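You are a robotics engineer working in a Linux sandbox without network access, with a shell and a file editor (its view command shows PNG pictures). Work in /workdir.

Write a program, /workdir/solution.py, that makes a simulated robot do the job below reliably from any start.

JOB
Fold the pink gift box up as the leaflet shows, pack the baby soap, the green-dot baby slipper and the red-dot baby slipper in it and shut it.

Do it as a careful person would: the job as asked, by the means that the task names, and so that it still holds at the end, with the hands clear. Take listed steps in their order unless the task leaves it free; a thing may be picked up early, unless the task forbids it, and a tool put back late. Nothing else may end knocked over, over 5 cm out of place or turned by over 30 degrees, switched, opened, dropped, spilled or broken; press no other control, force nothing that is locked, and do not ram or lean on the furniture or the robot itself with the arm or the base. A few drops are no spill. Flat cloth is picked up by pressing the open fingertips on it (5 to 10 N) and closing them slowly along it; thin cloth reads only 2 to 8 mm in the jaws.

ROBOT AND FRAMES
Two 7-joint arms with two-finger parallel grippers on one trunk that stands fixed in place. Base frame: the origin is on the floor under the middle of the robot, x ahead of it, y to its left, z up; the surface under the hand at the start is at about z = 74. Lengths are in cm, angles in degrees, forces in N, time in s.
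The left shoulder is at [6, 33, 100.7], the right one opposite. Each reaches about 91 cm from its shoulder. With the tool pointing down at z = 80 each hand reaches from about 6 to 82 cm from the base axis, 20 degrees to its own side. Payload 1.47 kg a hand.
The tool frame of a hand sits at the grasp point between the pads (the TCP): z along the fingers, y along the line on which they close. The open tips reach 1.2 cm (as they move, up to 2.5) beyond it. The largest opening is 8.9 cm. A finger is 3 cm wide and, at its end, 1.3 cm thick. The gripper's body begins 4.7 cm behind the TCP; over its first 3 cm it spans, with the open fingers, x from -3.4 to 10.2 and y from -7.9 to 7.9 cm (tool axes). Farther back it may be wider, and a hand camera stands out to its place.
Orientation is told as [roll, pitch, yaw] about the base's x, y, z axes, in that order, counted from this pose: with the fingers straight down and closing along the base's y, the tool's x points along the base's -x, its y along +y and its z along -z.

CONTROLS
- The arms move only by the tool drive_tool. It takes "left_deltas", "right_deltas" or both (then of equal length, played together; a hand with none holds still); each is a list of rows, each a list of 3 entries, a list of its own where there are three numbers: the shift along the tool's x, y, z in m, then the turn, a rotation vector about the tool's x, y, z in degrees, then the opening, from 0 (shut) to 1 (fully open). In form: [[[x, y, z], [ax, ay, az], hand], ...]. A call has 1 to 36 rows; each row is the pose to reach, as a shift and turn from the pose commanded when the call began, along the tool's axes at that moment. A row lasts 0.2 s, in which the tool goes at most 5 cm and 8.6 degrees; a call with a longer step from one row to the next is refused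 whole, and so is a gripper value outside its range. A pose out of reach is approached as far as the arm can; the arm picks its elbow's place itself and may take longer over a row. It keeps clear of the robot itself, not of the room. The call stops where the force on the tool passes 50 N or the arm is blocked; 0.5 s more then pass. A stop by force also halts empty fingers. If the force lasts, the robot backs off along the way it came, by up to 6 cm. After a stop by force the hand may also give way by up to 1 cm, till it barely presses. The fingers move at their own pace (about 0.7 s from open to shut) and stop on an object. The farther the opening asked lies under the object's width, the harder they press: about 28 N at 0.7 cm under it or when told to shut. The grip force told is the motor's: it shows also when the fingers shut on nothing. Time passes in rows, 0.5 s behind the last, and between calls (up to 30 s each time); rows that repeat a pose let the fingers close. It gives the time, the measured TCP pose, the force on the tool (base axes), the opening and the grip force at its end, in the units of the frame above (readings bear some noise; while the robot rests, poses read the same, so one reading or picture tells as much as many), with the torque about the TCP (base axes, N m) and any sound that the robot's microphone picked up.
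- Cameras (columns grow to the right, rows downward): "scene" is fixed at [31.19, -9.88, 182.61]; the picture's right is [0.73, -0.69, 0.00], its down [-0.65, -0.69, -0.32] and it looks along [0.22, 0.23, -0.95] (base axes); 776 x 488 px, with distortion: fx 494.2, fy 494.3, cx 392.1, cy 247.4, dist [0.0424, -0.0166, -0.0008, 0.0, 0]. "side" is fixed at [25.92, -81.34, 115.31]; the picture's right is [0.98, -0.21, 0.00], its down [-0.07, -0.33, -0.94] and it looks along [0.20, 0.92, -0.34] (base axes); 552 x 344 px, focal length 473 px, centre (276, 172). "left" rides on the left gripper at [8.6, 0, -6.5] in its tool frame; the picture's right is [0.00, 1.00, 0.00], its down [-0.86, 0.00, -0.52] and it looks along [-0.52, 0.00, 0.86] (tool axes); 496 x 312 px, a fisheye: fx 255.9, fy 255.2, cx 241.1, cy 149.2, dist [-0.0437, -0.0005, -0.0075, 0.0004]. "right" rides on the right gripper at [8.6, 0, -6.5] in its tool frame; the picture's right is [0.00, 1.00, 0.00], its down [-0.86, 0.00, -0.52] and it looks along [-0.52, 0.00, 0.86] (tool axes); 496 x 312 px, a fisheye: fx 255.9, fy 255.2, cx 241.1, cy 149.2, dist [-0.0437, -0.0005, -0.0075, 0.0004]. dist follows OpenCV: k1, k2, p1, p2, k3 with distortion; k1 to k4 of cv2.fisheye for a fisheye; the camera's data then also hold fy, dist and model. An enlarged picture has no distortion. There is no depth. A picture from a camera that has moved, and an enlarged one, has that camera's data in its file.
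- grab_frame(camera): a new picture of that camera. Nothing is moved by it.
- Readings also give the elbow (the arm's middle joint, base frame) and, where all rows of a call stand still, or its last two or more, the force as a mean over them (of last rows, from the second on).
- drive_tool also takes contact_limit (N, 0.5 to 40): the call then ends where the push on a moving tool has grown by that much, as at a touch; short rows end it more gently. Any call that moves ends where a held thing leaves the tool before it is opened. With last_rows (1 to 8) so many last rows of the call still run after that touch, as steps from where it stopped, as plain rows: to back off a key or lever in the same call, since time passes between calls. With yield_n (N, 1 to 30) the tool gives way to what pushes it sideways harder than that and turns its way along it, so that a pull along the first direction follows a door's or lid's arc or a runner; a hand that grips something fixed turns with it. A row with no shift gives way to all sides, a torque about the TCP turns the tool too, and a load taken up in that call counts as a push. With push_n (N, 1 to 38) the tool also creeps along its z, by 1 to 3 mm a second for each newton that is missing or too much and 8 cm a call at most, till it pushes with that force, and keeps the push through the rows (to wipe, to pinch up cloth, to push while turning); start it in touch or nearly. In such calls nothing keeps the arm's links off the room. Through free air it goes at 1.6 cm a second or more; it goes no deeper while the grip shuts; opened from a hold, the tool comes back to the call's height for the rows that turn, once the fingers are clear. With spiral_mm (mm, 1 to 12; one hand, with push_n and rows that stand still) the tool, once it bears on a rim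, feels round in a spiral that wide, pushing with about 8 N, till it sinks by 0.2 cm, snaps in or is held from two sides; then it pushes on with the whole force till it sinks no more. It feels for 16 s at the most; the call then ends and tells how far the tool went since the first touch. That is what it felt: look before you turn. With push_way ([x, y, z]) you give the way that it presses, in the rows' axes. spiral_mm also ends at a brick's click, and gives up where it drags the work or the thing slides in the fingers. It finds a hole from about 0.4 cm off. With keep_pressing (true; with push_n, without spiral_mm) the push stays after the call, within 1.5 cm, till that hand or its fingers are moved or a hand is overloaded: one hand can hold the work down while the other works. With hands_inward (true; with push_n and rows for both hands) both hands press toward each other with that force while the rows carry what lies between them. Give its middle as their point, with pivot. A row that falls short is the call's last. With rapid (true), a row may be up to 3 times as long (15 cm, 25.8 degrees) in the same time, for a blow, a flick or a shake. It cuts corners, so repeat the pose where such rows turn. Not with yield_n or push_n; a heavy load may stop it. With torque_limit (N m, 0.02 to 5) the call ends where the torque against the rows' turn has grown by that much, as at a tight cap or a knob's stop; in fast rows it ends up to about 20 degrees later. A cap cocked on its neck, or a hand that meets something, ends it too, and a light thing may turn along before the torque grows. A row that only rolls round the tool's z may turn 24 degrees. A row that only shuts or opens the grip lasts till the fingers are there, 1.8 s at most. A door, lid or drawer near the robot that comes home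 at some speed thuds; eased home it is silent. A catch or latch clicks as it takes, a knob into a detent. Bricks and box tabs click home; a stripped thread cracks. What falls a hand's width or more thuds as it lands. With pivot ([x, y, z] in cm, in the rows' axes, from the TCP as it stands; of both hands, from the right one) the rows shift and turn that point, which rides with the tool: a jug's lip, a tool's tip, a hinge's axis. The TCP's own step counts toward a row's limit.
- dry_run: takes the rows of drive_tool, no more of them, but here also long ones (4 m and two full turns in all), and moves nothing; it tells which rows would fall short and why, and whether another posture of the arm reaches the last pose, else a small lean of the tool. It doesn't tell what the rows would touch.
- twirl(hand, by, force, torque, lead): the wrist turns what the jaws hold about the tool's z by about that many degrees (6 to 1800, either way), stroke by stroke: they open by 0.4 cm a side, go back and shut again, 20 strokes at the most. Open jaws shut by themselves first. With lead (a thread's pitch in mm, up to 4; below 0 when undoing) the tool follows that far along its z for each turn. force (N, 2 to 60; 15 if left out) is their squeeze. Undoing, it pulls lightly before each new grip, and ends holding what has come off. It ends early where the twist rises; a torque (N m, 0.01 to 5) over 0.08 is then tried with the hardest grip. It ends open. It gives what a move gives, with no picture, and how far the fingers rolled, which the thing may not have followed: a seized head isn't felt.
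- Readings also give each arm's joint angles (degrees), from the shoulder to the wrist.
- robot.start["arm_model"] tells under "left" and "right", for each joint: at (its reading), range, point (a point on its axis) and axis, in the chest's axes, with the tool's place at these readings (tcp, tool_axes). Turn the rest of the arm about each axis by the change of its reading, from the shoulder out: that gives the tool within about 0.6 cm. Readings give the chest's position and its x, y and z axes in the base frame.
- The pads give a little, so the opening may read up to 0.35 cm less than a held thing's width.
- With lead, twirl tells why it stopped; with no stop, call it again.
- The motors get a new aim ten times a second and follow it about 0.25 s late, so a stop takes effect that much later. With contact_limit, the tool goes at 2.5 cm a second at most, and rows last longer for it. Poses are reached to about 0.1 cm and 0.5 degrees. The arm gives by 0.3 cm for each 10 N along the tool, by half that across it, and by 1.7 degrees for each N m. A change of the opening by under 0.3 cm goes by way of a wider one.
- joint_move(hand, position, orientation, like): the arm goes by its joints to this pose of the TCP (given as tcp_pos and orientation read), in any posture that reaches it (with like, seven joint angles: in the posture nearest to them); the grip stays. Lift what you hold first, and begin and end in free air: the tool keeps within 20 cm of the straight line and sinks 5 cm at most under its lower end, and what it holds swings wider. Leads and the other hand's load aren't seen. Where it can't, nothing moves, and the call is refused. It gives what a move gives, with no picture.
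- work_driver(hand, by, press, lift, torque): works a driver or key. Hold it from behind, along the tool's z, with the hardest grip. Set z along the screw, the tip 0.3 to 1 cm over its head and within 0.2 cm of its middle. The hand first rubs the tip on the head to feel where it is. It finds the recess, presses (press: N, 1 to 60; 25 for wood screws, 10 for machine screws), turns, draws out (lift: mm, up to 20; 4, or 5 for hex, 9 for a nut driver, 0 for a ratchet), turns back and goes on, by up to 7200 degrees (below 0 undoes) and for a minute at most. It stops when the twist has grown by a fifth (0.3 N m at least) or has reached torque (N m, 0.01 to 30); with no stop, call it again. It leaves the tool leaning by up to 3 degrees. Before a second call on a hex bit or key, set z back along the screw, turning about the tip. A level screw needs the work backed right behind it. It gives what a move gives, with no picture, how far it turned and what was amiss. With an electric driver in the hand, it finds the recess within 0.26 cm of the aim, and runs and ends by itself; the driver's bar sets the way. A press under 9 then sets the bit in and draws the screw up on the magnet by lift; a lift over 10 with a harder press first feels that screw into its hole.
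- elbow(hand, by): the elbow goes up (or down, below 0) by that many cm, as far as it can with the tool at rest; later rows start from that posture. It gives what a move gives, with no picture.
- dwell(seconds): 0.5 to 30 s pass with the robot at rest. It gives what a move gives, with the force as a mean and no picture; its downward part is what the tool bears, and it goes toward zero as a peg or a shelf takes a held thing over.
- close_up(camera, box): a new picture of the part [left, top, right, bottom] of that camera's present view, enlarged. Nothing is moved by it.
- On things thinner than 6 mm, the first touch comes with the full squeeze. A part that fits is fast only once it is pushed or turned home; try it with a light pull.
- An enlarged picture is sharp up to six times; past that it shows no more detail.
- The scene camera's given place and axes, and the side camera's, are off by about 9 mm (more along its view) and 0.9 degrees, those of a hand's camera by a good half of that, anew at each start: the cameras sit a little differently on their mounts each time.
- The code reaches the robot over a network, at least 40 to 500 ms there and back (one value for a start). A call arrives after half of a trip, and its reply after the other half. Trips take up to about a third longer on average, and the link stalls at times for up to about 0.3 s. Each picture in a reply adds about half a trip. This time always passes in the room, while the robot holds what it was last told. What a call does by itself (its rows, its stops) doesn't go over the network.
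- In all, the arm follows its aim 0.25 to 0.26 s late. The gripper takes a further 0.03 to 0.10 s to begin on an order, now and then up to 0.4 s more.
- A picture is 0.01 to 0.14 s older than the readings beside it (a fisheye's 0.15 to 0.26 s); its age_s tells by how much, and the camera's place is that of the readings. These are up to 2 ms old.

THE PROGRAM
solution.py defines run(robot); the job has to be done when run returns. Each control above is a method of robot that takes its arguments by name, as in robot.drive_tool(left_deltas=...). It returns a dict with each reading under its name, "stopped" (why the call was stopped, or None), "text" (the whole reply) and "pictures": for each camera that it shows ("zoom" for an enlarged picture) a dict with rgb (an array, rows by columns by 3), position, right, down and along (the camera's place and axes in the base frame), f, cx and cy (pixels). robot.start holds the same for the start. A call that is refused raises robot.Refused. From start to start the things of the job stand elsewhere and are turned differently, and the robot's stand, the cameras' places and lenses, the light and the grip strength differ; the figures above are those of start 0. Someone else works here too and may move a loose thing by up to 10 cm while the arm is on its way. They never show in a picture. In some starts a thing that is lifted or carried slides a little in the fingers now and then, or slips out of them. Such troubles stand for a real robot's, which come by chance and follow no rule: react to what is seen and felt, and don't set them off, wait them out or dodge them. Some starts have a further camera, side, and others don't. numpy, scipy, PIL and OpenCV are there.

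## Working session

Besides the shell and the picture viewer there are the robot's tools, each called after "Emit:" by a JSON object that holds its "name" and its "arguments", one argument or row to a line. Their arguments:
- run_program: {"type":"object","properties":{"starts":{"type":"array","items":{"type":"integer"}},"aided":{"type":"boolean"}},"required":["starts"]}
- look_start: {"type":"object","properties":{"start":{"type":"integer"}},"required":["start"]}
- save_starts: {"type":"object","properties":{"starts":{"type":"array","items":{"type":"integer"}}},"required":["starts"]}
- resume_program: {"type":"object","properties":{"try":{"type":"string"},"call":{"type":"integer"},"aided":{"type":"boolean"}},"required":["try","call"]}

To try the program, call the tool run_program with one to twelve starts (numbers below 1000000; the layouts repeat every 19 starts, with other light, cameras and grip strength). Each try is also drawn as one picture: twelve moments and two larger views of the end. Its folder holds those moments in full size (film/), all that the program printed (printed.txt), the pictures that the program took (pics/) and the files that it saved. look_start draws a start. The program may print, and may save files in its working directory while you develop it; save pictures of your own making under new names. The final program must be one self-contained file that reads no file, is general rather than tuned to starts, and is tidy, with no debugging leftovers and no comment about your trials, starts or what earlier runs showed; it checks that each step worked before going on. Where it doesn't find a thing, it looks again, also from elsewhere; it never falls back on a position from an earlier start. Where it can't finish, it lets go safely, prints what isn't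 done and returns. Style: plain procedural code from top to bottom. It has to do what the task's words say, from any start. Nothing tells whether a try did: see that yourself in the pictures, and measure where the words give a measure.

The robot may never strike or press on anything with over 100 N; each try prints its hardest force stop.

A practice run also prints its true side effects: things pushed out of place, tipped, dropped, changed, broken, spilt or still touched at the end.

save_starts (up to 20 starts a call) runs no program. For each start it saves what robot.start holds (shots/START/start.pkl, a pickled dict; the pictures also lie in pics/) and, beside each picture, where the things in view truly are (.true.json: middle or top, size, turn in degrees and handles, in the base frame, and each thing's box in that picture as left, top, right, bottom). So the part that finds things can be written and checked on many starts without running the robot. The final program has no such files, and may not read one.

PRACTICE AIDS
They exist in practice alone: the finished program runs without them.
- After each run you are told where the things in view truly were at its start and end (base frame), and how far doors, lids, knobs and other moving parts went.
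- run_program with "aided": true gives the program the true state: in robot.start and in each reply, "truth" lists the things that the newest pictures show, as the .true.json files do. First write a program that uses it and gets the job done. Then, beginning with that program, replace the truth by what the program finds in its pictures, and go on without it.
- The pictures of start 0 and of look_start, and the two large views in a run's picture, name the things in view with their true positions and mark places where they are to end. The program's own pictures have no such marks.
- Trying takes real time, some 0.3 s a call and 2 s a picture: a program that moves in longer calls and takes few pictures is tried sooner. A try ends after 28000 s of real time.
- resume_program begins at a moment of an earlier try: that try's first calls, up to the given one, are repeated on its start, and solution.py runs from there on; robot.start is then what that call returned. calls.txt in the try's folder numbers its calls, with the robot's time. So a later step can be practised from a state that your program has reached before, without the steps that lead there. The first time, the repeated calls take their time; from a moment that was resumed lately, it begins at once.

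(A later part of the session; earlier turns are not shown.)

```bash
cd /workdir/dev; cat fold.py
```

```text
def work(side, poses, **options):
    """Lead the hand of one side through poses that are given for the right-hand side of the box."""
    move(hand_of(side), [mirrored(pose, side) for pose in poses], **options)


def box_force(hand):
    return turn(UP, S.box[2]).T @ force(hand)


def holds_card(hand):
    return 0.14 < S.read[hand + "_width"] < 0.7


def swing(side, pose):
    swing_to(hand_of(side), on_box(mirrored(pose, side)))


def step_aside(side):
    """Draw the hand back beside the box and bring its arm into the plain posture."""
    hand, plain = hand_of(side), on_box(mirrored(tip_at((22, -2, 17), axes(30, 15, 0)), side))
    here = S.aim[hand]
    go(hand, [here._replace(p=plain.p + 6 * (here.R - plain.R)[:, 2])])
    swing_to(hand, plain)
    go(hand, [plain])


def bears_on_card(hand, seconds):
    """Keep still while a crease sets, and feel whether the panel pushes back."""
    wait(seconds)
    return np.linalg.norm(force(hand)) > 0.35


def crease(side, panel, approach, push, seconds, retreat):
    """Push a panel so far over that it springs back to about a right angle."""
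    for _ in range(2):
        work(side, approach, step=2.5)
        work(side, push, step=0.9)
        felt = bears_on_card(hand_of(side), seconds)
        work(side, retreat, step=1.8)
        if felt:
            return
    raise Trouble(f"the {panel} could not be folded")


def on_arc(hinge, outward, radius, angle):
    """A point of a panel that is folded up by an angle, and the normal of its lower face."""
    c, s = cs(angle)
    outward = np.asarray(outward, float)
    return vec(*hinge, CARD / 2) + radius * (c * outward + s * UP), s * outward - c * UP


def on_front_edge(angle, low, push):
    """The outer finger of the open hand at the blank's front edge, as that swings up about the back crease."""
    point = on_arc((6, FLOOR_Y), (0, -1, 0), 2 * FLOOR_Y + WALL, angle)[0]
    return tip_at(point + vec(0, push, -low), axes(0, 2.5, -90), OPEN, 1)


def prise_front(newtons):
    """Lift the flat front edge by the grip of a finger's pad that is pressed against it."""
    move("right", on_front_edge(0, -1.5, -0.7))
    for low in np.arange(CARD / 2, 0.7, 0.06):
        move("right", on_front_edge(0, low, -0.7), step=0.5, rest=3)
        if force("right")[2] > 1.5:
            break
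    depth = 0.4
    for _ in range(5):
        move("right", on_front_edge(0, low, depth), step=0.25, rest=2)
        push = box_force("right")
        missing = newtons + push[1] + 0.3 * push[2]
        if missing < 0.8:
            break
        depth += min(missing / 9, 0.6)
    way, angle = [], 0.0
    while angle < 35:
        angle += min(0.19 + angle / 8, 2.2)
        way.append(on_front_edge(angle, low + depth * cs(angle)[1], depth * cs(angle)[0]))
    move("right", way)
    move("right", [shifted(pose, y=-0.5) for pose in way[-3:-10:-3]] + [shifted(way[-9], y=-2.5)], step=2)


def pinch_front(tilt=0.0, width=0.0):
    """Pose that grips the upright front wall while the floor is tilted up about the back crease."""
    crease = on_arc((6, FLOOR_Y), (0, -1, 0), 2 * FLOOR_Y, tilt)[0]
    return tip_at(crease + 3.0 * UP, axes(0), width)


BACK_HOLD = touching((-3, 11, CARD), UP, axes(90, 28, 90), OPEN)
FLAP_HOLD = touching((-21.8, 0, CARD), UP, axes(180, 15, 180), OPEN)


def hold_blank():
    """Hold the flat blank down by its back wall. Gives whether it still lies where it was seen."""
    swing_to("left", Pose(vec(45, 24, S.table + 26), on_box(BACK_HOLD).R, OPEN))
    swing_to("right", Pose(vec(40, -18, S.table + 26), on_box(on_front_edge(0, 0, 0)).R, OPEN))
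    move("left", [shifted(BACK_HOLD, y=-5, z=9), shifted(BACK_HOLD, z=3)])
    move("right", on_front_edge(0, -14, -1.5))
    press("left", on_box(BACK_HOLD), 18)
    return blank_is_there(["right"])


def lift_walls(station):
    """Fold the floor up against the held back wall, then set it down at the station with both long walls raised."""
    for newtons in (6, 8, 10):
        move("right", on_front_edge(0, -14, -1.5))
        prise_front(newtons)
        move("right", [on_front_edge(0, -0.3, -0.7), on_front_edge(0, -0.3, 0.3)], step=2)
        move("right", [on_front_edge(angle, 1.4, push) for angle, push in ((6, 0.8), (12, 0.8), (18, 0.7), (24, 0.6), (30, 0.5))], step=0.5)
        move("right", [on_front_edge(angle, 0.3 + angle / 30, 0.3) for angle in (36, 42, 48, 54, 60, 65)] + [pinch_front(76, OPEN)], step=0.9)
        move("right", [pinch_front(76, width) for width in (5, 2.5, 0)], rest=4)
        if holds_card("right"):
            break
        move("right", [pinch_front(76, OPEN)] * 4 + [shifted(pinch_front(76, OPEN), y=-14, z=4)])
    else:
        raise Trouble("the front wall could not be lifted")
    move("right", [pinch_front(tilt) for tilt in (82, 88, 93, 97)], step=1.2, rest=6)
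    move("right", [pinch_front(tilt) for tilt in range(90, 49, -5)], step=1.2)
    move("left", [shifted(BACK_HOLD, z=0.5), shifted(BACK_HOLD, y=-2, z=5), shifted(BACK_HOLD, x=-12, y=-3, z=18), shifted(FLAP_HOLD, y=6, z=20)], step=2.5)
    move("right", [pinch_front(tilt) for tilt in range(45, 4, -5)], step=1.2)
    S.box = station
    move("right", [pinch_front(5), pinch_front(0)], step=1.2, swing=2.5, rest=2)
    if not holds_card("right"):
        raise Trouble("the front wall slipped out of the fingers")


def on_front(angle):
    """The open hand's outer finger against the outer face of the front wall."""
    point, normal = on_arc((-5, -FLOOR_Y), (0, -1, 0), 4.8, angle)
    return tip_at(point + normal * CARD / 2, axes(0, 10, -90), OPEN, 1)


def on_back(angle, x, radius, lean, toward):
    """Shut fingers on the outer face of the back wall or of the lid, which stand at an angle."""
    point, normal = on_arc((x, FLOOR_Y), (0, 1, 0), radius, angle)
    return touching(point + normal * CARD / 2, normal, axes(90, lean, toward))


BACK_WAY = [on_back(*stage) for stage in (
    (29, 11.8, 13.5, 62, 22), (42, 11.8, 13, 62, 22), (55, 11.5, 12.5, 60, 20), (68, 10.5, 12, 56, 20), (80, 9, 12, 52, 20), (92, 8, 11, 46, 20),
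    (104, 7, 10, 40, 22), (116, 6, 9, 34, 26), (128, 5, 8, 28, 32), (139, 4, 7.5, 23, 40), (151, 3, 7.2, 19, 45))]


def crease_walls():
    """Bend the front and the back wall so far over that they spring back to upright."""
    move("left", shifted(FLAP_HOLD, z=4))
    press("left", on_box(FLAP_HOLD), 20)
    move("right", [pinch_front(0, width) for width in (3, 6, OPEN)] + [shifted(pinch_front(0, OPEN), y=-1.5)], step=2.5)
    crease(1, "front wall", [shifted(on_front(55), y=-2.5)], [on_front(angle) for angle in np.linspace(58, 157, 10)], 6,
           [on_front(angle) for angle in (135, 120, 100, 80)] + [shifted(on_front(70), y=-1.5, z=z) for z in (0, 9)])
    crease(1, "back wall", [tip_at((22, 3, 16), axes(60, 30, 0)), shifted(BACK_WAY[0], x=7, z=4), shifted(BACK_WAY[0], x=6)], BACK_WAY, 6,
           BACK_WAY[-2:2:-1] + [shifted(BACK_WAY[3], x=7, y=1)])
    step_aside(1)


def front_grip(width=0.0, lift=0.0):
    return tip_at((5.5, -FLOOR_Y, 3.4 + lift), axes(0, 10, 0), width)


def hold_front(side):
    """Pinch the upright front wall, which holds the box and sets it square."""
    work(side, [shifted(front_grip(5, 11), x=2), front_grip(5, 5), front_grip(5)], step=2.5)
    work(side, [front_grip(width) for width in (3, 1.5, 0)], rest=3)
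    work(side, [front_grip(0, -0.2)], rest=2)
    if not holds_card(hand_of(side)):
        raise Trouble("the front wall is not between the fingers")


def leave_front(side):
    work(side, [front_grip(width) for width in (2, 5, 5)] + [front_grip(5, 5), shifted(front_grip(5, 12), x=2)], step=3)
    step_aside(side)


def lid_grip(width=0.0, back=0.0, y=0.0, z=0.0):
    R = axes(0, 50, 0)
    return tip_at(vec(7.7, FLOOR_Y - 0.15 + y, 14.1 + z) - back * R[:, 2], R)._replace(width=width)


def hold_lid(side):
    """Pinch the lid at its upper corner, which keeps the back wall upright."""
    work(side, [lid_grip(OPEN, 13, 1.7), lid_grip(OPEN, 0, 1.7)], step=2.5)
    work(side, [lid_grip(width, 0, width * 0.2) for width in (7, 5, 3.5, 2, 1, 0)], step=0.25, rest=3)
    work(side, [lid_grip(z=-0.3)], rest=2)
    if not holds_card(hand_of(side)):
        raise Trouble("the lid is not between the fingers")


def leave_lid(side):
    work(side, [lid_grip(width) for width in (2, 5, 5)] + [lid_grip(5, 12, 0.5), shifted(lid_grip(5, 12), y=-4)], step=3)
    step_aside(side)


def on_ear(angle, end):
    """Shut fingers on the outer face of the ear of the back (+1) or front (-1) wall."""
    if end > 0:
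        wall, height = 84, 1.9
        R = axes(*(np.interp(angle, (20, 60, 90, 120, 140), values) for values in ((105, 92, 70, 70, 70), (52, 47, 42, 42, 42), (-40, -40, -35, -15, -10))))
    else:
        wall, height, R = 90, 2.4, axes(-50, 30, 0)
    c, s = cs(angle)
    tilt = turn((1, 0, 0), end * (wall - 90))
    normal = tilt @ vec(s, end * c, 0)
    point = vec(10.5, end * FLOOR_Y, 0) + tilt @ vec(4.5 * c, -end * 4.5 * s, height + 2.2 * s * np.radians(wall - 90))
    return touching(point + normal * CARD / 2, normal, R)


def fold_ears(side):
    """Push the two ears of one side so far in that they spring back to a right angle."""
    for end in (1, -1):
        start = on_ear(-28 if end > 0 else -22, end)
        crease(side, "ear", [shifted(start, x=5, z=4), shifted(start, x=4), start], [on_ear(angle, end) for angle in np.linspace(-10, 141, 14)], 4,
               [on_ear(angle, end) for angle in (120, 100, 80, 60)] + [shifted(on_ear(60, end), x=7, z=4)])
    step_aside(side)


def across_wall(out):
    """Fingers that close across the side wall, with the wrist leant outward and clear of the lid."""
    return turn((0, 1, 0), out) @ axes(90, 22, -90)


def on_flap_edge(angle, depth, out=18, width=0.0):
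    """The back of the inner finger against the free edge of the side flap."""
    R = across_wall(out)
    point = on_arc((FLOOR_X, -3.0), (1, 0, 0), FLAP - depth, angle)[0]
    return tip_at(point + R @ vec(0, 1.33, 2.2), R, width, -1)


def tipped(pose, angle):
    """A pose that rides with the box as its far end is tipped up about the crease at the near end."""
    R, crease = turn((0, 1, 0), angle), vec(FLOOR_X, 0, 0)
    return Pose(crease + R @ (pose.p - crease), R @ pose.R, pose.width)


def raise_side(side):
    """Tip the box, so that a finger gets under the edge of the side flap, and swing that flap upright."""
    hand, holder = hand_of(side), hand_of(-side)
    swing(side, shifted(on_flap_edge(13, -1.2), z=11))
    for newtons in (3.5, 4.5, 5.5):
        work(side, [shifted(on_flap_edge(13, -1.2), z=5), on_flap_edge(13, -1.2)])
        work(-side, [tipped(front_grip(), 6.5)], swing=1.5, rest=2)
        depth = 0.0
        for _ in range(6):
            work(side, [on_flap_edge(13, depth)], step=0.3, rest=2)
            missing = newtons - side * box_force(hand)[0]
            if missing < 0.8:
                break
            depth += min(missing / 9, 0.4)
        drive({holder: [on_box(mirrored(tipped(front_grip(0, -0.2), angle), -side)) for angle in (4.4, 2.2, 0)],
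               hand: [on_box(mirrored(on_flap_edge(angle, depth + 0.1), side)) for angle in (15, 17, 19)]}, step=0.3)
        work(side, [on_flap_edge(26, depth + 0.2)] + [on_flap_edge(angle, depth + 0.3, out) for angle, out in ((34, 18), (42, 18), (52, 18), (65, 15), (80, 10), (93, 10))], step=0.6)
        felt = bears_on_card(hand, 3)
        work(side, [on_flap_edge(75, 0.6, 12), on_flap_edge(55, 0.3), on_flap_edge(42, -1.5), shifted(on_flap_edge(42, -1.5), x=1, z=8)], step=2)
        if felt:
            return step_aside(side)
    raise Trouble("a side wall could not be raised")


def on_inner_wall(angle, width, out):
    """The inner finger on the inner wall, which is rolled over from upright by an angle."""
    c, s = cs(angle)
    hinge = vec(FLOOR_X, -2.6, RIM) + 0.68 * vec(-cs(angle / 2)[1], 0, cs(angle / 2)[0])
    normal = vec(c, 0, s)
    return touching(hinge + 4.4 * vec(-s, 0, c) + normal * CARD / 2, normal, across_wall(out), width, (-1,))


def astride(width, z, out=0):
    """One finger on each side of the double wall."""
    return tip_at((FLOOR_X + CARD / 2 - max(width, 0.96) / 2, -1.7, z), across_wall(out), width)


def roll_side(side):
    """Roll the inner wall over the ears, squeeze it upright low down and press its tabs into the slots."""
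    hand = hand_of(side)
    swing(side, shifted(on_flap_edge(40, -1.5), x=2, z=8))
    work(side, [shifted(on_flap_edge(40, -1.5), x=1, z=6), on_flap_edge(40, -1.0)])
    work(side, [on_flap_edge(*stage) for stage in ((46, 0.4), (55, 0.6, 18, 1), (65, 0.7, 15, 3), (78, 0.7, 10, 5), (92, 0.7, 10, 7.2))], step=0.8)
    work(side, [on_inner_wall(*stage) for stage in ((30, 7.2, 10), (65, 7.2, 10), (90, 7.2, 10), (105, 6.6, 10), (120, 5.9, 8), (135, 4.8, 5))], step=0.7)
    work(side, [astride(5.2, 3.4, 3), astride(5.4, 2.6)], step=0.5)
    work(side, [astride(width, np.interp(width, (1, 2.4, 3.6, 5.2), (1.85, 1.55, 1.75, 2.5))) for width in np.arange(5.2, 0, -0.4)] + [astride(0, 1.85)], rest=4)
    if not 0.45 < S.read[hand + "_width"] < 1.4:
        raise Trouble("an inner wall did not roll over")
    clicks = S.clicks + 2
    bear_down(hand, 38, 1.0, lambda: S.clicks >= clicks)
    top = touching((10.25, -3.0, RIM + 0.27), UP, across_wall(0))
    go(hand, [measured(hand)._replace(width=0)], step=0.6)
    work(side, [astride(0, 1.6)._replace(width=3.5)], rest=2)
    work(side, [astride(0, 8.5)._replace(width=3.5), shifted(top, z=1.6)], step=2, rest=2)
    press(hand, on_box(mirrored(top, side)), 21)
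    work(side, [shifted(top, z=2), shifted(top, x=5, z=3), tip_at((23, -1, 10), axes(90))])
    step_aside(side)
    if S.clicks < clicks - 1:
        raise Trouble("the tabs of an inner wall did not click into their slots")


def fold_box():
    survey(first=True)
    station = plan_station()
    for _ in range(3):
        lay_out(station)
        if hold_blank():
            break
        survey()
    else:
        raise Trouble("the blank could not be held down")
    lift_walls(station)
    crease_walls()
    hold_front(1)
    move("left", [shifted(FLAP_HOLD, z=0.5), shifted(FLAP_HOLD, y=-4, z=11)], step=2.5)
    step_aside(-1)
    fold_ears(-1)
    hold_front(-1)
    leave_front(1)
    fold_ears(1)
    raise_side(1)
    hold_front(1)
    leave_front(-1)
    raise_side(-1)
    hold_lid(-1)
    leave_front(1)
    roll_side(1)
    hold_lid(1)
    leave_lid(-1)
    roll_side(-1)
    leave_lid(1)
```

```bash
cd /workdir/dev; cat pack.py main.py; cat mk.py; cat lg.sh
```

```text
def over_box(x, y, height, opening, camera=-90):
    """The pose that holds an item at a place in the box's frame, by default with the camera away from the lid."""
    return around(placed(vec(x, y, 0), S.box), height, S.box[2] + camera, opening)


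def find_box(view):
    """Note where the folded box stands, from a picture that shows its front and its sides."""
    place, match = fit([view], BOX, "pink", S.box, CLOSE_SPANS)
    if match < 0.4:
        place, match = fit([view], BOX, "pink", search_box([view]), CLOSE_SPANS)
    if match < 0.4:
        raise Trouble("the box is not where it was")
    S.box = place


def beside_box(side, y, opening):
    """A pose beside the box, wide of the lid's wings."""
    return over_box(29 * side, max(y, -4), 9 if opening == GRIP else 13, opening, -90 - 50 * side)


def look_into_box(side):
    """Take a picture from over the box with the empty hand, and note where the box stands."""
    hand = hand_of(side)
    glide(hand, over_box(0, -5, 16, OPEN))
    view = look(hand)
    glide(hand, beside_box(side, -4, OPEN))
    step_aside(side)
    find_box(view)
    return view


def put_in(side, item):
    """Bring the held item over its spot, see how it sits in the fingers, lower it and let go."""
    hand, (x, y, drop) = hand_of(side), item.spot
    glide(hand, over_box(x, -4, 9, GRIP))
    go(hand, [over_box(x, -2, 8, GRIP)])
    view, held = look(hand), placed(vec(x, -2, 0), S.box)
    guesses = [(*held[:2], S.box[2] + heading, 8) for heading in (0, 180)]
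    place, match = max((fit([view], item.faces, item.colour, guess, CLOSE_SPANS) for guess in guesses), key=lambda found: found[1])
    slid, sagged = in_box(place)[1] + 2, 8 - place[3]
    if not holds_item(hand) or match < 0.5 or abs(slid) > 2.2 or sagged > 1.2:
        raise Trouble(f"the {item.name} has slipped in the fingers")
    find_box(view)
    go(hand, [over_box(x, y - slid - 1, 8, GRIP), over_box(x, y - slid, 7.5, GRIP)], step=1.2)
    drive({hand: [over_box(x, y - slid, CARD + drop, GRIP)]}, step=0.5, contact_limit=4)
    if measured(hand).p[2] > over_box(x, y, 3.3, GRIP).p[2] or not holds_item(hand):
        raise Trouble(f"the {item.name} did not go down into the box")
    release(hand, 11)


def lies_in_box(view, item):
    """Whether the item is at its spot, or else anywhere on the box's floor."""
    spot = placed(vec(*item.spot[:2], 0), S.box)
    if colour_share(view, item.faces, item.colour, (*spot[:2], S.box[2], CARD)) > 0.4:
        return True
    return find_item([view], item) and (np.abs(in_box(S.places[item.name])[:2]) < (8.5, 4.5)).all()


def pack(item):
    for _ in range(5):
        origin = S.places[item.name]
        x, y, _ = in_box(origin)
        side = 1 if x > 0 else -1
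        hand = hand_of(side)
        try:
            if y > 0:
                swing_to(hand, beside_box(side, y, OPEN))
            pick(hand, item, 9)
            glide(hand, beside_box(side, y, GRIP))
            go(hand, [beside_box(side, -4, GRIP)])
            put_in(side, item)
        except Trouble as trouble:
            print(f"Trying again, as {trouble}.")
            rise(hand, 13, GRIP if holds_item(hand) else S.aim[hand].width)
            if holds_item(hand):
                glide(hand, beside_box(side, -4, GRIP))
                go(hand, [beside_box(side, y, GRIP)])
                set_down(hand, item, origin, 9)
            x, y, _ = in_box((*S.aim[hand].p[:2], 0))
            if abs(x) > 12 or y > FLOOR_Y:
                glide(hand, beside_box(side, y, OPEN))
                swing_to(hand, beside_box(side, -4, OPEN))
        if lies_in_box(look_into_box(side), item):
            return
        found = any(find_item(views, item) for views in overviews(27))
        for side in (1, -1):
            swing(side, tip_at((25, -2, 31), axes(30, 15, 0)))
            step_aside(side)
        if not found:
            break
    raise Trouble(f"the {item.name} could not be put into the box")


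def on_tuck(angle):
    """Shut fingers on the outer face of the tuck flap, which is folded forward from upright by an angle."""
    c, s = cs(angle)
    normal = vec(0, c, s)
    point = vec(-2.5, FLOOR_Y, RIM + LID) + 4.3 * vec(0, -s, c)
    return touching(point + normal * CARD / 2, normal, turn((1, 0, 0), np.interp(angle, (0, 150), (-8, 22))) @ axes(0, 25, 0))


def on_wing(angle):
    """Shut fingers on the outer face of the lid's wing, which is folded forward by an angle."""
    c, s = cs(angle)
    normal = vec(s, c, 0)
    point = vec(9.7, FLOOR_Y, 11.0) + 3.7 * vec(c, -s, 0)
    toward = np.interp(angle, (0, 60, 140), (10, -15, -30))
    return touching(point + normal * CARD / 2, normal, axes(toward, 55, toward))


def fold_tuck():
    start = on_tuck(-25)
    crease(1, "tuck flap", [shifted(start, x=20, y=-8, z=8), shifted(start, z=6), start], [on_tuck(angle) for angle in np.linspace(-10, 118, 13)], 4,
           [on_tuck(angle) for angle in (100, 80, 55)] + [shifted(on_tuck(55), x=18, y=-4, z=4)])
    step_aside(1)


def fold_wing(side, most):
    start = on_wing(-30)
    crease(side, "lid's wing", [shifted(start, x=5, y=-5, z=3), shifted(start, x=5), start], [on_wing(angle) for angle in np.linspace(-10, most, 14)], 4,
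           [on_wing(angle) for angle in (120, 100, 80, 60)] + [shifted(on_wing(60), x=6, z=2)])
    step_aside(side)


def on_lid(angle, radius):
    """A point on the outer face of the lid, which is lowered from upright by an angle."""
    c, s = cs(angle)
    return vec(0, FLOOR_Y, RIM) + radius * vec(0, -s, c) + CARD / 2 * vec(0, c, s)


def over_corner(angle, tuck, width=4.0):
    """One fingertip on the lid and one on the tuck flap, so that both are led at once."""
    R = turn((1, 0, 0), np.interp(angle, (0, 65), (-12, 25))) @ axes(0, 0, 0)
    normals = np.array([cs(angle), cs(angle + tuck)])
    corner = on_lid(angle, LID)[1:] - CARD / 2 * normals[0]
    back = np.linalg.solve(normals, normals @ corner + CARD / 2 - (0, width * normals[1] @ R[1:, 1]))
    return tip_at((2.0, *back), R, width, -1)


def on_lid_top(angle, width, lean):
    return tip_at(on_lid(angle, 7.9) + (2, 0, 0), turn((1, 0, 0), lean) @ axes(0), width, -1)


def lower_lid():
    """Lead the lid down with the tuck flap bent in, until that is behind the front wall; then press the lid home."""
    start = over_corner(0, 66)
    work(-1, [shifted(start, x=16, y=-4, z=7), shifted(start, y=0.6, z=5), shifted(start, y=0.6, z=2)], step=2.5)
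    work(-1, [start, over_corner(0, 92), over_corner(3, 116)], step=0.5)
    work(-1, [over_corner(angle, np.interp(angle, (30, 60), (116, 121))) for angle in np.linspace(8, 70, 14)], step=0.5)
    work(-1, [on_lid_top(*stage) for stage in ((71, 4.6, 25), (72, 5.5, 24), (73, 6.5, 22), (74, 7.5, 19), (76, 8, 15), (84, 8, 10), (92, 8, 10))], step=0.4, rest=2)
    bear_down("left", 7, 0.3)
    work(-1, [on_lid_top(80, 8, 10), shifted(on_lid_top(80, 8, 10), z=8)], step=1.5)
    step_aside(-1)


def lid_is_down():
    """Whether the box, seen from the side, has the outline of a shut one."""
    return fit([look("right")], BOX, "pink", S.box, CLOSE_SPANS)[1] > 0.75


def shut_box():
    hold_lid(-1)
    fold_tuck()
    fold_wing(1, 141)
    hold_front(1)
    leave_lid(-1)
    fold_wing(-1, 152)
    leave_front(1)
    look_into_box(1)
    lower_lid()
    if not lid_is_down():
        raise Trouble("the lid did not stay shut")


def run(robot):
    S.robot = robot
    note(robot.start)
    S.aim = {hand: measured(hand)._replace(width=OPEN) for hand in HANDS}
    steps = [("fold the box", fold_box)] + [(f"pack the {item.name}", partial(pack, item)) for item in ITEMS] + [("shut the box", shut_box)]
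    for done, (_, step) in enumerate(steps):
        try:
            step()
        except (Trouble, robot.Refused) as trouble:
            print(f"Stopped, as {trouble}. Not done: {'; '.join(name for name, _ in steps[done:])}.")
            with suppress(Trouble, robot.Refused):
                let_go()
            return
    print("The box is folded, packed and shut.")
#!/usr/bin/env python3
# mk.py final | mk.py dev [STOP] [nopics] | mk.py resume RUN CALL 'code'
import sys, glob, pickle, py_compile, os, zlib, numpy as np
os.chdir('/workdir/dev')
src=''.join(open(p).read() for p in ('core.py','see.py','plan.py','carry.py','fold.py','pack.py','main.py'))
mode=sys.argv[1]
if mode!='final':
    src+='\n'+open('model.py').read()+open('aid.py').read()
    res=None; stop=None
    if mode=='resume':
        d=sorted(glob.glob('/workdir/runs/'+sys.argv[2]+'*'))[-1]; st=pickle.load(open(d+'/states.pkl','rb')); n=int(sys.argv[3])
        res=(n,st[n],None if st['room'] is None else zlib.compress(np.clip(st['room']*2,-100,100).round().astype(np.int8).tobytes()))
        code=sys.argv[4]
        src+=open(code).read() if code.endswith('.py') else '\ndef main():\n    '+code+'\n'
    elif len(sys.argv)>2 and sys.argv[2]!='-': stop=sys.argv[2]
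    src+=f'\nRESUME = {res!r}\nSTOP = {stop!r}\nPICS = {"nopics" not in sys.argv}\n'
open('/workdir/solution.py','w').write(src); py_compile.compile('/workdir/solution.py',doraise=True); print('ok',len(src.splitlines()))
#!/bin/bash
# lg.sh RUN_START [from to]  : summary or detail
f=$(ls -d /workdir/runs/$1* | tail -1)/log.txt
if [ -z "$2" ]; then grep -v "^ \. \|search_item\|camera_bearing\|bears_on_card = True\|^> #[0-9]* \(hold_\|leave_\|crease \)" $f | cut -c1-${W:-150}
else awk -v a=$2 -v b=$3 '{ if (match($0,/#[0-9]+/)) { n=substr($0,RSTART+1,RLENGTH-1)+0 } if (n>=a && n<=b) print }' $f | cut -c1-${W:-170}; fi
```

```bash
cd /workdir/dev; cat aid.py; for s in 116; do ./lg.sh 074_start$s | tail -80; cat /workdir/runs/074_start$s/printed.txt | tail; done
```

```text
# ---------------- development helpers
import pickle, traceback, time as _time
np.set_printoptions(precision=2, suppress=True, linewidth=250)
S.truth = {}
S.pics = {}
LOG = open("log.txt", "w")
KEPT = []
def say(*a):
    print(*a, file=LOG, flush=True)
_print = print
def print(*a, **k):
    _print(*a, **k)
    if "file" not in k: _print("PRINT", *a, file=LOG, flush=True)
_note = note
def note(reply):
    for t in (reply.get("truth") or []):
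        S.truth[t["name"].replace("pink gift box ", "")] = t
    for k, v in reply.items():
        if "out of reach" in k or "heard" in k or (k == "stopped" and v): say(f"  !! #{S.robot.n}", k, v)
    for k, v in (reply.get("pictures") or {}).items(): S.pics[k] = v
    return _note(reply)
def _project(pic, P):
    P=np.asarray(P,float)-np.asarray(pic['position'],float)
    x=P@np.asarray(pic['right']); y=P@np.asarray(pic['down']); z=P@np.asarray(pic['along'])
    return np.array([pic['f']*x/z+pic['cx'],pic['f']*y/z+pic['cy']])
def tlook(cam="side", P=(0, 0, 6), half=17):
    if cam not in S.pics:
        try: note(S.robot.grab_frame(camera=cam))
        except S.robot.Refused: return tlook("scene", P, half)
    pic = S.pics[cam]; P = on_box(Pose(vec(*P), np.eye(3), 0)).p if S.box else vec(45, 0, 76)
    c = _project(pic, P); h = half*pic["f"]/np.linalg.norm(P-pic["position"]); H,W = pic["rgb"].shape[:2]
    note(S.robot.close_up(camera=cam, box=[int(max(0,c[0]-h*1.5)),int(max(0,c[1]-h)),int(min(W,c[0]+h*1.5)),int(min(H,c[1]+h))]))
SHORT = {"left ":"L","right ":"R"," wall":"","wall ":"","front ":"f","back ":"b","lid wing":"wing"," flap":""}
def allang():
    out = []
    for k, v in sorted(S.truth.items()):
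        if "now" in v and abs(v["now"]) > 1.5:
            for a, b in SHORT.items(): k = k.replace(a, b)
            out.append(f"{k}={v['now']:.0f}")
    return " ".join(out)
def _R(): return turn(UP, S.box[2] if S.box else 0).T
def _O(): return vec(S.box[0], S.box[1], S.table) if S.box else vec(0, 0, S.table)
def tip(hand):
    m = measured(hand); return _R() @ (m.p + m.R @ vec(0, 0, reach(m.width)) - _O())
def tight(s): return s.replace("[ ", "[").replace("  ", " ").replace("  ", " ").replace("  ", " ")
def state():
    b = S.truth.get("pink gift box")
    if not b or not S.box: return ""
    return f" box{(_R() @ (vec(*b['centre']) - _O())).round(1)} {wrapped(b['yaw']-S.box[2]):.0f}/{b['tilt']} " + allang()
def log(tag, *cams, **k):
    for cam in cams: tlook(cam, **k)
    say(tight(f"#{S.robot.n} {tag} t={S.read['time']:.0f}" + (state() if cams else "")))
def fmt(a):
    if isinstance(a, Item): return a.name[:5]
    if isinstance(a, (tuple, np.ndarray)) and np.size(np.array(a, object)) < 6:
        return "(" + " ".join(fmt(b) for b in a) + ")"
    if isinstance(a, (float, np.floating)): return f"{a:.2f}"
    if isinstance(a, (str, int, bool, np.bool_, np.integer)) or a is None: return str(a)
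    return "."
def traced(name, *cams):
    f = globals()[name]
    def g(*a, **k):
        if name not in QUIET: say(f"> #{S.robot.n} {name}", *[fmt(b) for b in a if fmt(b) != "."])
        r = f(*a, **k)
        if r is not None and not isinstance(r, View): say(tight(f"  #{S.robot.n} {name} {' '.join(fmt(b) for b in a if isinstance(b, (str, Item)))} = {fmt(r) if not (isinstance(r, tuple) and isinstance(r[0], tuple)) else fmt(r[0]) + ' ' + fmt(r[1])}"))
        if cams and (PICS or name in ALWAYS): log(name, *cams)
        if name == STOP: raise SystemExit
        return r
    globals()[name] = g
QUIET = ("fit", "search_item", "plan_station", "plan_outset", "plan_parking", "camera_bearing", "colour_share", "bears_on_card", "search_box", "blank_is_there", "lid_is_down", "lies_in_box")
ALWAYS = ()
for _n in QUIET + ("survey", "park", "pick", "slide_blank", "hold_blank", "hold_front", "hold_lid", "leave_front", "leave_lid", "crease", "put_in", "lay_out", "prise_front", "look_into_box"): traced(_n)
for _n in ("lift_walls", "crease_walls", "fold_ears", "raise_side", "roll_side", "pack", "fold_tuck", "fold_wing", "lower_lid"): traced(_n, "side")
_view_of = view_of
def view_of(hand, picture):
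    KEPT.append((S.robot.n, hand, {k: v for k, v in picture.items()}, dict(S.read), dict(S.truth), S.box, {h: m.copy() for h, m in S.mount.items()}))
    return _view_of(hand, picture)
class Spy:
    def __init__(self, robot, n):
        self._r = robot; self.start = dict(robot.start); self.Refused = robot.Refused; self.n = n; self.states = {}
        self.start.setdefault("arm_model", S.model)
    def keep(self):
        self.states[self.n] = pickle.dumps({k: ({h: tuple(p) for h, p in v.items()} if k == "aim" else v) for k, v in vars(S).items() if k not in ("robot", "model", "pics", "room") and not k.startswith("_")})
    def flush(self):
        self.keep(); self.states["room"] = S.room; pickle.dump(self.states, open("states.pkl", "wb")); pickle.dump(KEPT, open("views.pkl", "wb"))
    def __getattr__(self, name):
        f = getattr(self._r, name)
        def g(**kw):
            self.keep(); self.n += 1
            r = f(**kw)
            if name in ("drive_tool", "joint_move", "dwell") and not (name == "dwell" and kw["seconds"] < 1):
                old = S.read; S.read = {**{k: v for k, v in old.items() if "mean force" not in k}, **r}
                hands = [h for h in HANDS if h + "_deltas" in kw or kw.get("hand") == h] or HANDS
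                say(tight(f"    . #{self.n} {name[:5]} t={r['time']:.0f} " + " ".join(f"{h[0].upper()}{tip(h).round(2)} F{(_R() @ force(h)).round(1)} w{S.read[h + '_width']} j{np.round(S.read[h + '_joint angles']).astype(int)}" for h in hands)))
                S.read = old
            return r
        return g
_run = run
def run(robot):
    spy = Spy(robot, RESUME[0] if RESUME else 0)
    try:
        if RESUME:
            S.robot = spy
            st = pickle.loads(RESUME[1]); st["aim"] = {h: Pose(*p) for h, p in st["aim"].items()}
            vars(S).update(st); S.room = RESUME[2] and np.frombuffer(__import__("zlib").decompress(RESUME[2]), np.int8).reshape(GRID.shape[:2]).astype(np.float32) / 2; note(robot.start)
            try: main()
            except Trouble as e: print("TROUBLE", e); log("trouble", "side")
        else:
            _run(spy)
    except SystemExit:
        pass
    except Exception:
        print(traceback.format_exc())
    finally:
        spy.flush()
 #134 bears_on_card right = True
 #138 bears_on_card right = True
#143 fold_ears t=361 box[0.1 -0. 0.2] 0/0 back=79 front=90 Lbear=80 Lfear=81 Rbear=82 Rfear=83
> #143 raise_side 1
 #150 bears_on_card right = True
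#155 raise_side t=389 box[0.1 -0. 0.2] 0/0 back=79 front=90 Lbear=80 Lfear=81 Rbear=90 Rfear=90 Router=90
> #162 raise_side -1
 #169 bears_on_card left = True
#174 raise_side t=432 box[0. 0.1 0.2] 0/0 back=78 front=90 Lbear=90 Lfear=86 Louter=90 Rbear=82 Rfear=86 Router=47
> #181 roll_side 1
  !! #188 heard click, click
#200 roll_side t=488 box[0.1 -0.1 0.2] 0/0 back=90 front=85 Lbear=86 Lfear=81 Louter=45 Rbear=90 Rfear=90 Rinner=90 Router=90 Rtop=89
> #207 roll_side -1
  !! #214 heard click, click
#226 roll_side t=542 box[-0. -0.1 0.2] 0/0 back=90 front=86 Lbear=90 Lfear=90 Linner=88 Louter=90 Ltop=92 Rbear=90 Rfear=90 Rinner=90 Router=90 Rtop=8
> #230 pack baby 
> #231 pick left baby  9
 #234 fit soap = (63.51 40.54 60.17) 0.74
 #238 fit soap = (63.89 40.28 59.76) 0.80
> #244 put_in -1 baby 
 #248 fit soap = (45.88 5.66 -91.14 7.59) 0.88
 #248 fit soap = (45.88 5.66 88.86 7.59) 0.88
 #248 fit pink = (47.85 5.59 -89.73) 0.77
> #251 look_into_box -1
 #258 fit pink = (47.67 5.72 -89.90) 0.72
 #258 colour_share soap = 0.64
 #258 lies_in_box baby = True
#259 pack t=600 box[0.2 -0.3 0.1] -0/0 back=90 front=86 Lbear=90 Lfear=90 Linner=87 Louter=90 Ltop=92 Rbear=90 Rfear=90 Rinner=90 Router=90 Rtop=89
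> #259 pack green
> #260 pick left green 9
 #263 fit cream = (51.19 41.99 -9.83) 0.99
 #267 fit cream = (51.20 41.98 -10.53) 1.00
> #273 put_in -1 green
 #277 fit cream = (45.63 11.54 -88.65 7.68) 0.86
 #277 fit cream = (45.26 11.76 93.92 8.37) 0.63
 #277 fit pink = (47.87 5.66 -89.61) 0.72
> #280 look_into_box -1
 #287 fit pink = (48.10 5.95 -91.74) 0.66
 #287 colour_share cream = 0.90
 #287 lies_in_box green = True
#288 pack t=649 box[0.3 -0.4 0.1] 1/0 back=90 front=86 Lbear=90 Lfear=90 Linner=87 Louter=90 Ltop=92 Rbear=90 Rfear=90 Rinner=90 Router=90 Rtop=89
> #288 pack red-d
> #289 pick right red-d 9
 #292 fit cream = (59.33 -25.15 -82.25) 0.93
 #296 fit cream = (59.34 -25.22 -82.18) 0.99
  !! #300 stopped stopped in row 5 (right hand): the held thing left the tool; the commanded pose is now the measured one
PRINT Trying again, as the right hand was stopped: stopped in row 5 (right hand): the held thing left the tool; the commanded pose is now the measured
> #303 look_into_box 1
 #310 fit pink = (48.01 5.71 -91.80) 0.66
 #310 colour_share cream = 0.03
 #310 fit cream = (41.00 -6.50 -70) 0.00
 #310 lies_in_box red-d = False
 #318 fit cream = (58.98 -25.12 -84.90) 1.00
> #327 pick right red-d 9
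 #330 fit cream = (59.32 -25.31 -85.48) 0.92
 #334 fit cream = (59.35 -25.36 -85.33) 1.00
  !! #339 stopped stopped in row 2 (right hand): the held thing left the tool; the commanded pose is now the measured one
PRINT Trying again, as the right hand was stopped: stopped in row 2 (right hand): the held thing left the tool; the commanded pose is now the measured
> #342 look_into_box 1
 #349 fit pink = (47.85 5.76 -91.73) 0.68
 #349 colour_share cream = 0.03
 #349 fit cream = (48.27 11.39 -89.33) 0.87
 #349 lies_in_box red-d = True
#350 pack t=766 box[0.1 -0.1 0.1] 1/0 back=90 front=86 Lbear=90 Lfear=90 Linner=87 Louter=90 Ltop=92 Rbear=90 Rfear=90 Rinner=90 Router=90 Rtop=89
> #353 fold_tuck
 #356 bears_on_card right = True
#361 fold_tuck t=796 box[-0.1 -0.2 0.2] -0/0 back=90 front=86 Lbear=90 Lfear=90 Linner=87 Louter=90 Ltop=92 Rbear=90 Rfear=90 Rinner=90 Router=90 Rtop
> #361 fold_wing 1 141
 #364 bears_on_card right = True
#369 fold_wing t=815 box[-0.1 -0.1 0.1] -0/0 back=90 front=86 Lbear=90 Lfear=90 Linner=87 Louter=90 Ltop=92 Rbear=90 Rfear=90 Rinner=90 Rwing=82 Route
> #376 fold_wing -1 152
 #379 bears_on_card left = True
#384 fold_wing t=849 box[-0.1 0. 0.2] -0/0 back=91 front=90 Lbear=90 Lfear=90 Linner=87 Lwing=86 Louter=90 Ltop=92 Rbear=90 Rfear=90 Rinner=90 Rwing=8
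> #388 look_into_box 1
 #395 fit pink = (48.60 6.95 -90.85) 0.64
> #395 lower_lid
#405 lower_lid t=902 box[-0. -0.1 0.1] -0/0 back=91 front=89 Lbear=90 Lfear=90 Linner=87 Lwing=89 Louter=90 Ltop=92 lid=91 Rbear=90 Rfear=90 Rinner=86
 #407 fit pink = (48.40 7.01 -90.61) 0.97
 #407 lid_is_down = True
PRINT The box is folded, packed and shut.
Trying again, as the right hand was stopped: stopped in row 5 (right hand): the held thing left the tool; the commanded pose is now the measured one.
Trying again, as the right hand was stopped: stopped in row 2 (right hand): the held thing left the tool; the commanded pose is now the measured one.
The box is folded, packed and shut.
```

```bash
cd /workdir/dev; ./lg.sh 074_start117 0 10; cat /workdir/runs/074_start117/printed.txt | tail -5;  cat /workdir/runs/074_start117/calls.txt | cut -c1-260 | head -12
```

```text
> #0 survey
 . #1 drive t=1 L[55.88 31.7 27.27] F[-0.1 0.2 0. ] w8.88 j[110 -44 -82 100 -44 89 -147]
 . #2 drive t=3 R[43.63 -15.46 26.57] F[0. 0.2 -0. ] w8.88 j[ 83 -20 -51 121 -16 73 -141]
 . #3 joint t=6 R[50.71 -24.56 37.31] F[-0.6 0. 0. ] w8.88 j[ 9 -24 0 123 6 56 -13]
 . #4 joint t=9 L[53.2 32.16 35.77] F[0.6 0. 0.6] w8.88 j[ 89 -39 -66 104 -32 83 -130]
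  !! #4 stopped stopped (left hand): the arm was blocked; the commanded pose is now the measured one
PRINT Stopped, as the left arm was stopped: stopped (left hand): the arm was blocked; the commanded pose is now the measured one. Not done: fold the box; pack the baby so
 . #5 drive t=10 L[53.19 32.16 35.78] F[-0.2 0.2 -0.2] w8.88 j[ 89 -39 -66 104 -32 83 -130]
 . #6 drive t=12 R[50.76 -24.6 37.32] F[0.1 -0. -0. ] w8.88 j[ 9 -24 0 123 5 56 -14]
Stopped, as the left arm was stopped: stopped (left hand): the arm was blocked; the commanded pose is now the measured one. Not done: fold the box; pack the baby soap; pack the green-dot baby slipper; pack the red-dot baby slipper; shut the box.
1 1.4 s drive_tool
2 2.9 s drive_tool
3 6.3 s joint_move
4 8.8 s joint_move
5 10.3 s drive_tool
6 11.7 s drive_tool
```

```bash
cd /workdir/dev; cat t15.py; cat off.py; cat model.py | head -30; ls /workdir/runs/074_start117 /workdir/runs/074_start117/film
```

```text
from sim import *
S.robot=SimpleNamespace(start={'arm_model':S.model}); S.read={'chest position':[0,0,100.7]}
for j in ([22,-23,-9,151,-14,49,-107],[19.4,-39.3,1.9,160.8,5.8,62.9,31.1],[28,-25,-12,152,-16,55,-72]):
    print(leftmost('left',j), arm_chain('left',j)[3][3])
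for d in sorted(glob.glob('/workdir/runs/'+sys.argv[1]+'*')):
    st=pickle.load(open(d+'/states.pkl','rb')); L=open(d+'/log.txt').read().splitlines()
    heads={}
    for l in L:
        m=re.match(r'> #(\d+) (\w+)',l)
        if m: heads[int(m[1])]=m[2]
    out={}
    for n in sorted(k for k in st if k!='room'):
        s=pickle.loads(st[n]); j=s['read']['left_joint angles']; y,nm=leftmost('left',j)
        h=max([k for k in heads if k<n] or [0]); key=(heads.get(h,'start'),nm[:4])
        if n>1: out[key]=max(out.get(key,(0,0)),(y,n))
    w=s['wall'] or 0; print(d[-12:],'wall',w,' '.join(f"{k[0]}/{k[1]}#{v[1]}:{w-v[0]:.1f}" for k,v in sorted(out.items(),key=lambda kv:-kv[1][0])[:6]))
import sys,time,pickle,glob
sys.path.insert(0,'/workdir/dev')
from util import montage, loadpic, Image
def log(*a,**k): pass
for f in ('core','see','plan','carry','fold','pack'): exec(compile(open(f'/workdir/dev/{f}.py').read(),f,'exec'))
np.set_printoptions(precision=2,suppress=True,linewidth=200)
def survey_data(path):
    D=pickle.load(open(path,'rb')); S.tint.clear(); S.mount={h:np.zeros(6) for h in HANDS}; V=[]
    for tag,hand,pic,read in D['views']:
        S.read=read; V.append((tag,view_of(hand,pic),pic['rgb']))
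    return D,V
def tplace(t,off=0): return vec(*t['centre'][:2],t['yaw']+off)
def derr(a,b,m=360): d=np.array(a)-b; d[2]=(d[2]+m/2)%m-m/2; return d
SURVEYS=sorted(glob.glob('/workdir/runs/*/survey.pkl'))
def run_views(run):
    K=pickle.load(open(sorted(glob.glob('/workdir/runs/'+run+'*'))[0]+'/views.pkl','rb')); S.tint.clear(); S.mount={h:np.zeros(6) for h in HANDS}; out=[]
    for n,hand,pic,read,truth,box,mount in K:
        S.read=read; out.append(SimpleNamespace(n=n,view=view_of(hand,pic),rgb=pic['rgb'],read=read,truth=truth,box=box,mount=mount,pic=pic,hand=hand))
    return out
S.model = {'left': {'at': [-57.13, -35.78, 44.88, 130.68, 25.1, 77.57, 156.06], 'range': [[-175.0, 175.0], [-116.0, 118.0], [-175.0, 175.0], [-3.0, 181.0], [-175.0, 175.0], [-95.0, 178.0], [-175.0, 175.0]], 'point': [[6.0, 33.0, 0.0], [6.0, 33.0, 0.0], [-3.3, 18.61, 23.77], [1.45, 19.13, 25.94], [34.74, 30.31, 25.45], [34.74, 30.31, 25.45], [41.7, 33.38, 15.76]], 'axis': [[0.0, 0.0, -1.0], [-0.8399, 0.5427, 0.0], [0.3173, 0.4911, -0.8112], [-0.2845, 0.8653, 0.4126], [-0.8929, -0.3959, 0.2146], [-0.4057, 0.914, -0.0019], [-0.0013, 0.0015, 1.0]], 'slides': [False, False, False, False, False, False, False], 'tcp': [41.72, 33.36, 0.78], 'tool_axes': [[-1.0, 0.0002, -0.0013], [0.0002, 1.0, -0.0015], [0.0013, -0.0015, -1.0]]}, 'right': {'at': [27.84, -1.21, 5.01, 107.51, 0.11, 73.7, -147.21], 'range': [[-175.0, 175.0], [-116.0, 118.0], [-175.0, 175.0], [-3.0, 181.0], [-175.0, 175.0], [-95.0, 178.0], [-175.0, 175.0]], 'point': [[6.0, -33.0, 0.0], [6.0, -33.0, 0.0], [5.45, -33.29, 29.29], [9.86, -30.44, 29.4], [39.31, -11.44, 27.23], [39.31, -11.44, 27.23], [45.7, -7.32, 17.53]], 'axis': [[0.0, 0.0, 1.0], [-0.467, 0.8843, 0.0], [-0.0187, -0.0099, 0.9998], [-0.5424, 0.8401, -0.0018], [0.8067, 0.5201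, -0.2806], [-0.5419, 0.8404, 0.0], [0.0001, 0.0, -1.0]], 'slides': [False, False, False, False, False, False, False], 'tcp': [45.7, -7.32, 2.55], 'tool_axes': [[-1.0, -0.0004, -0.0001], [-0.0004, 1.0, 0.0], [0.0001, 0.0, -1.0]]}}
/workdir/runs/074_start117:
calls.txt
film
film.png
log.txt
pics
printed.txt
solution.py
states.pkl
views.pkl

/workdir/runs/074_start117/film:
00_0s.png
01_0s.png
02_6s.png
03_6s.png
04_6s.png
05_6s.png
06_12s.png
07_12s.png
08_12s.png
09_12s.png
10_12s.png
11_12s.png
```

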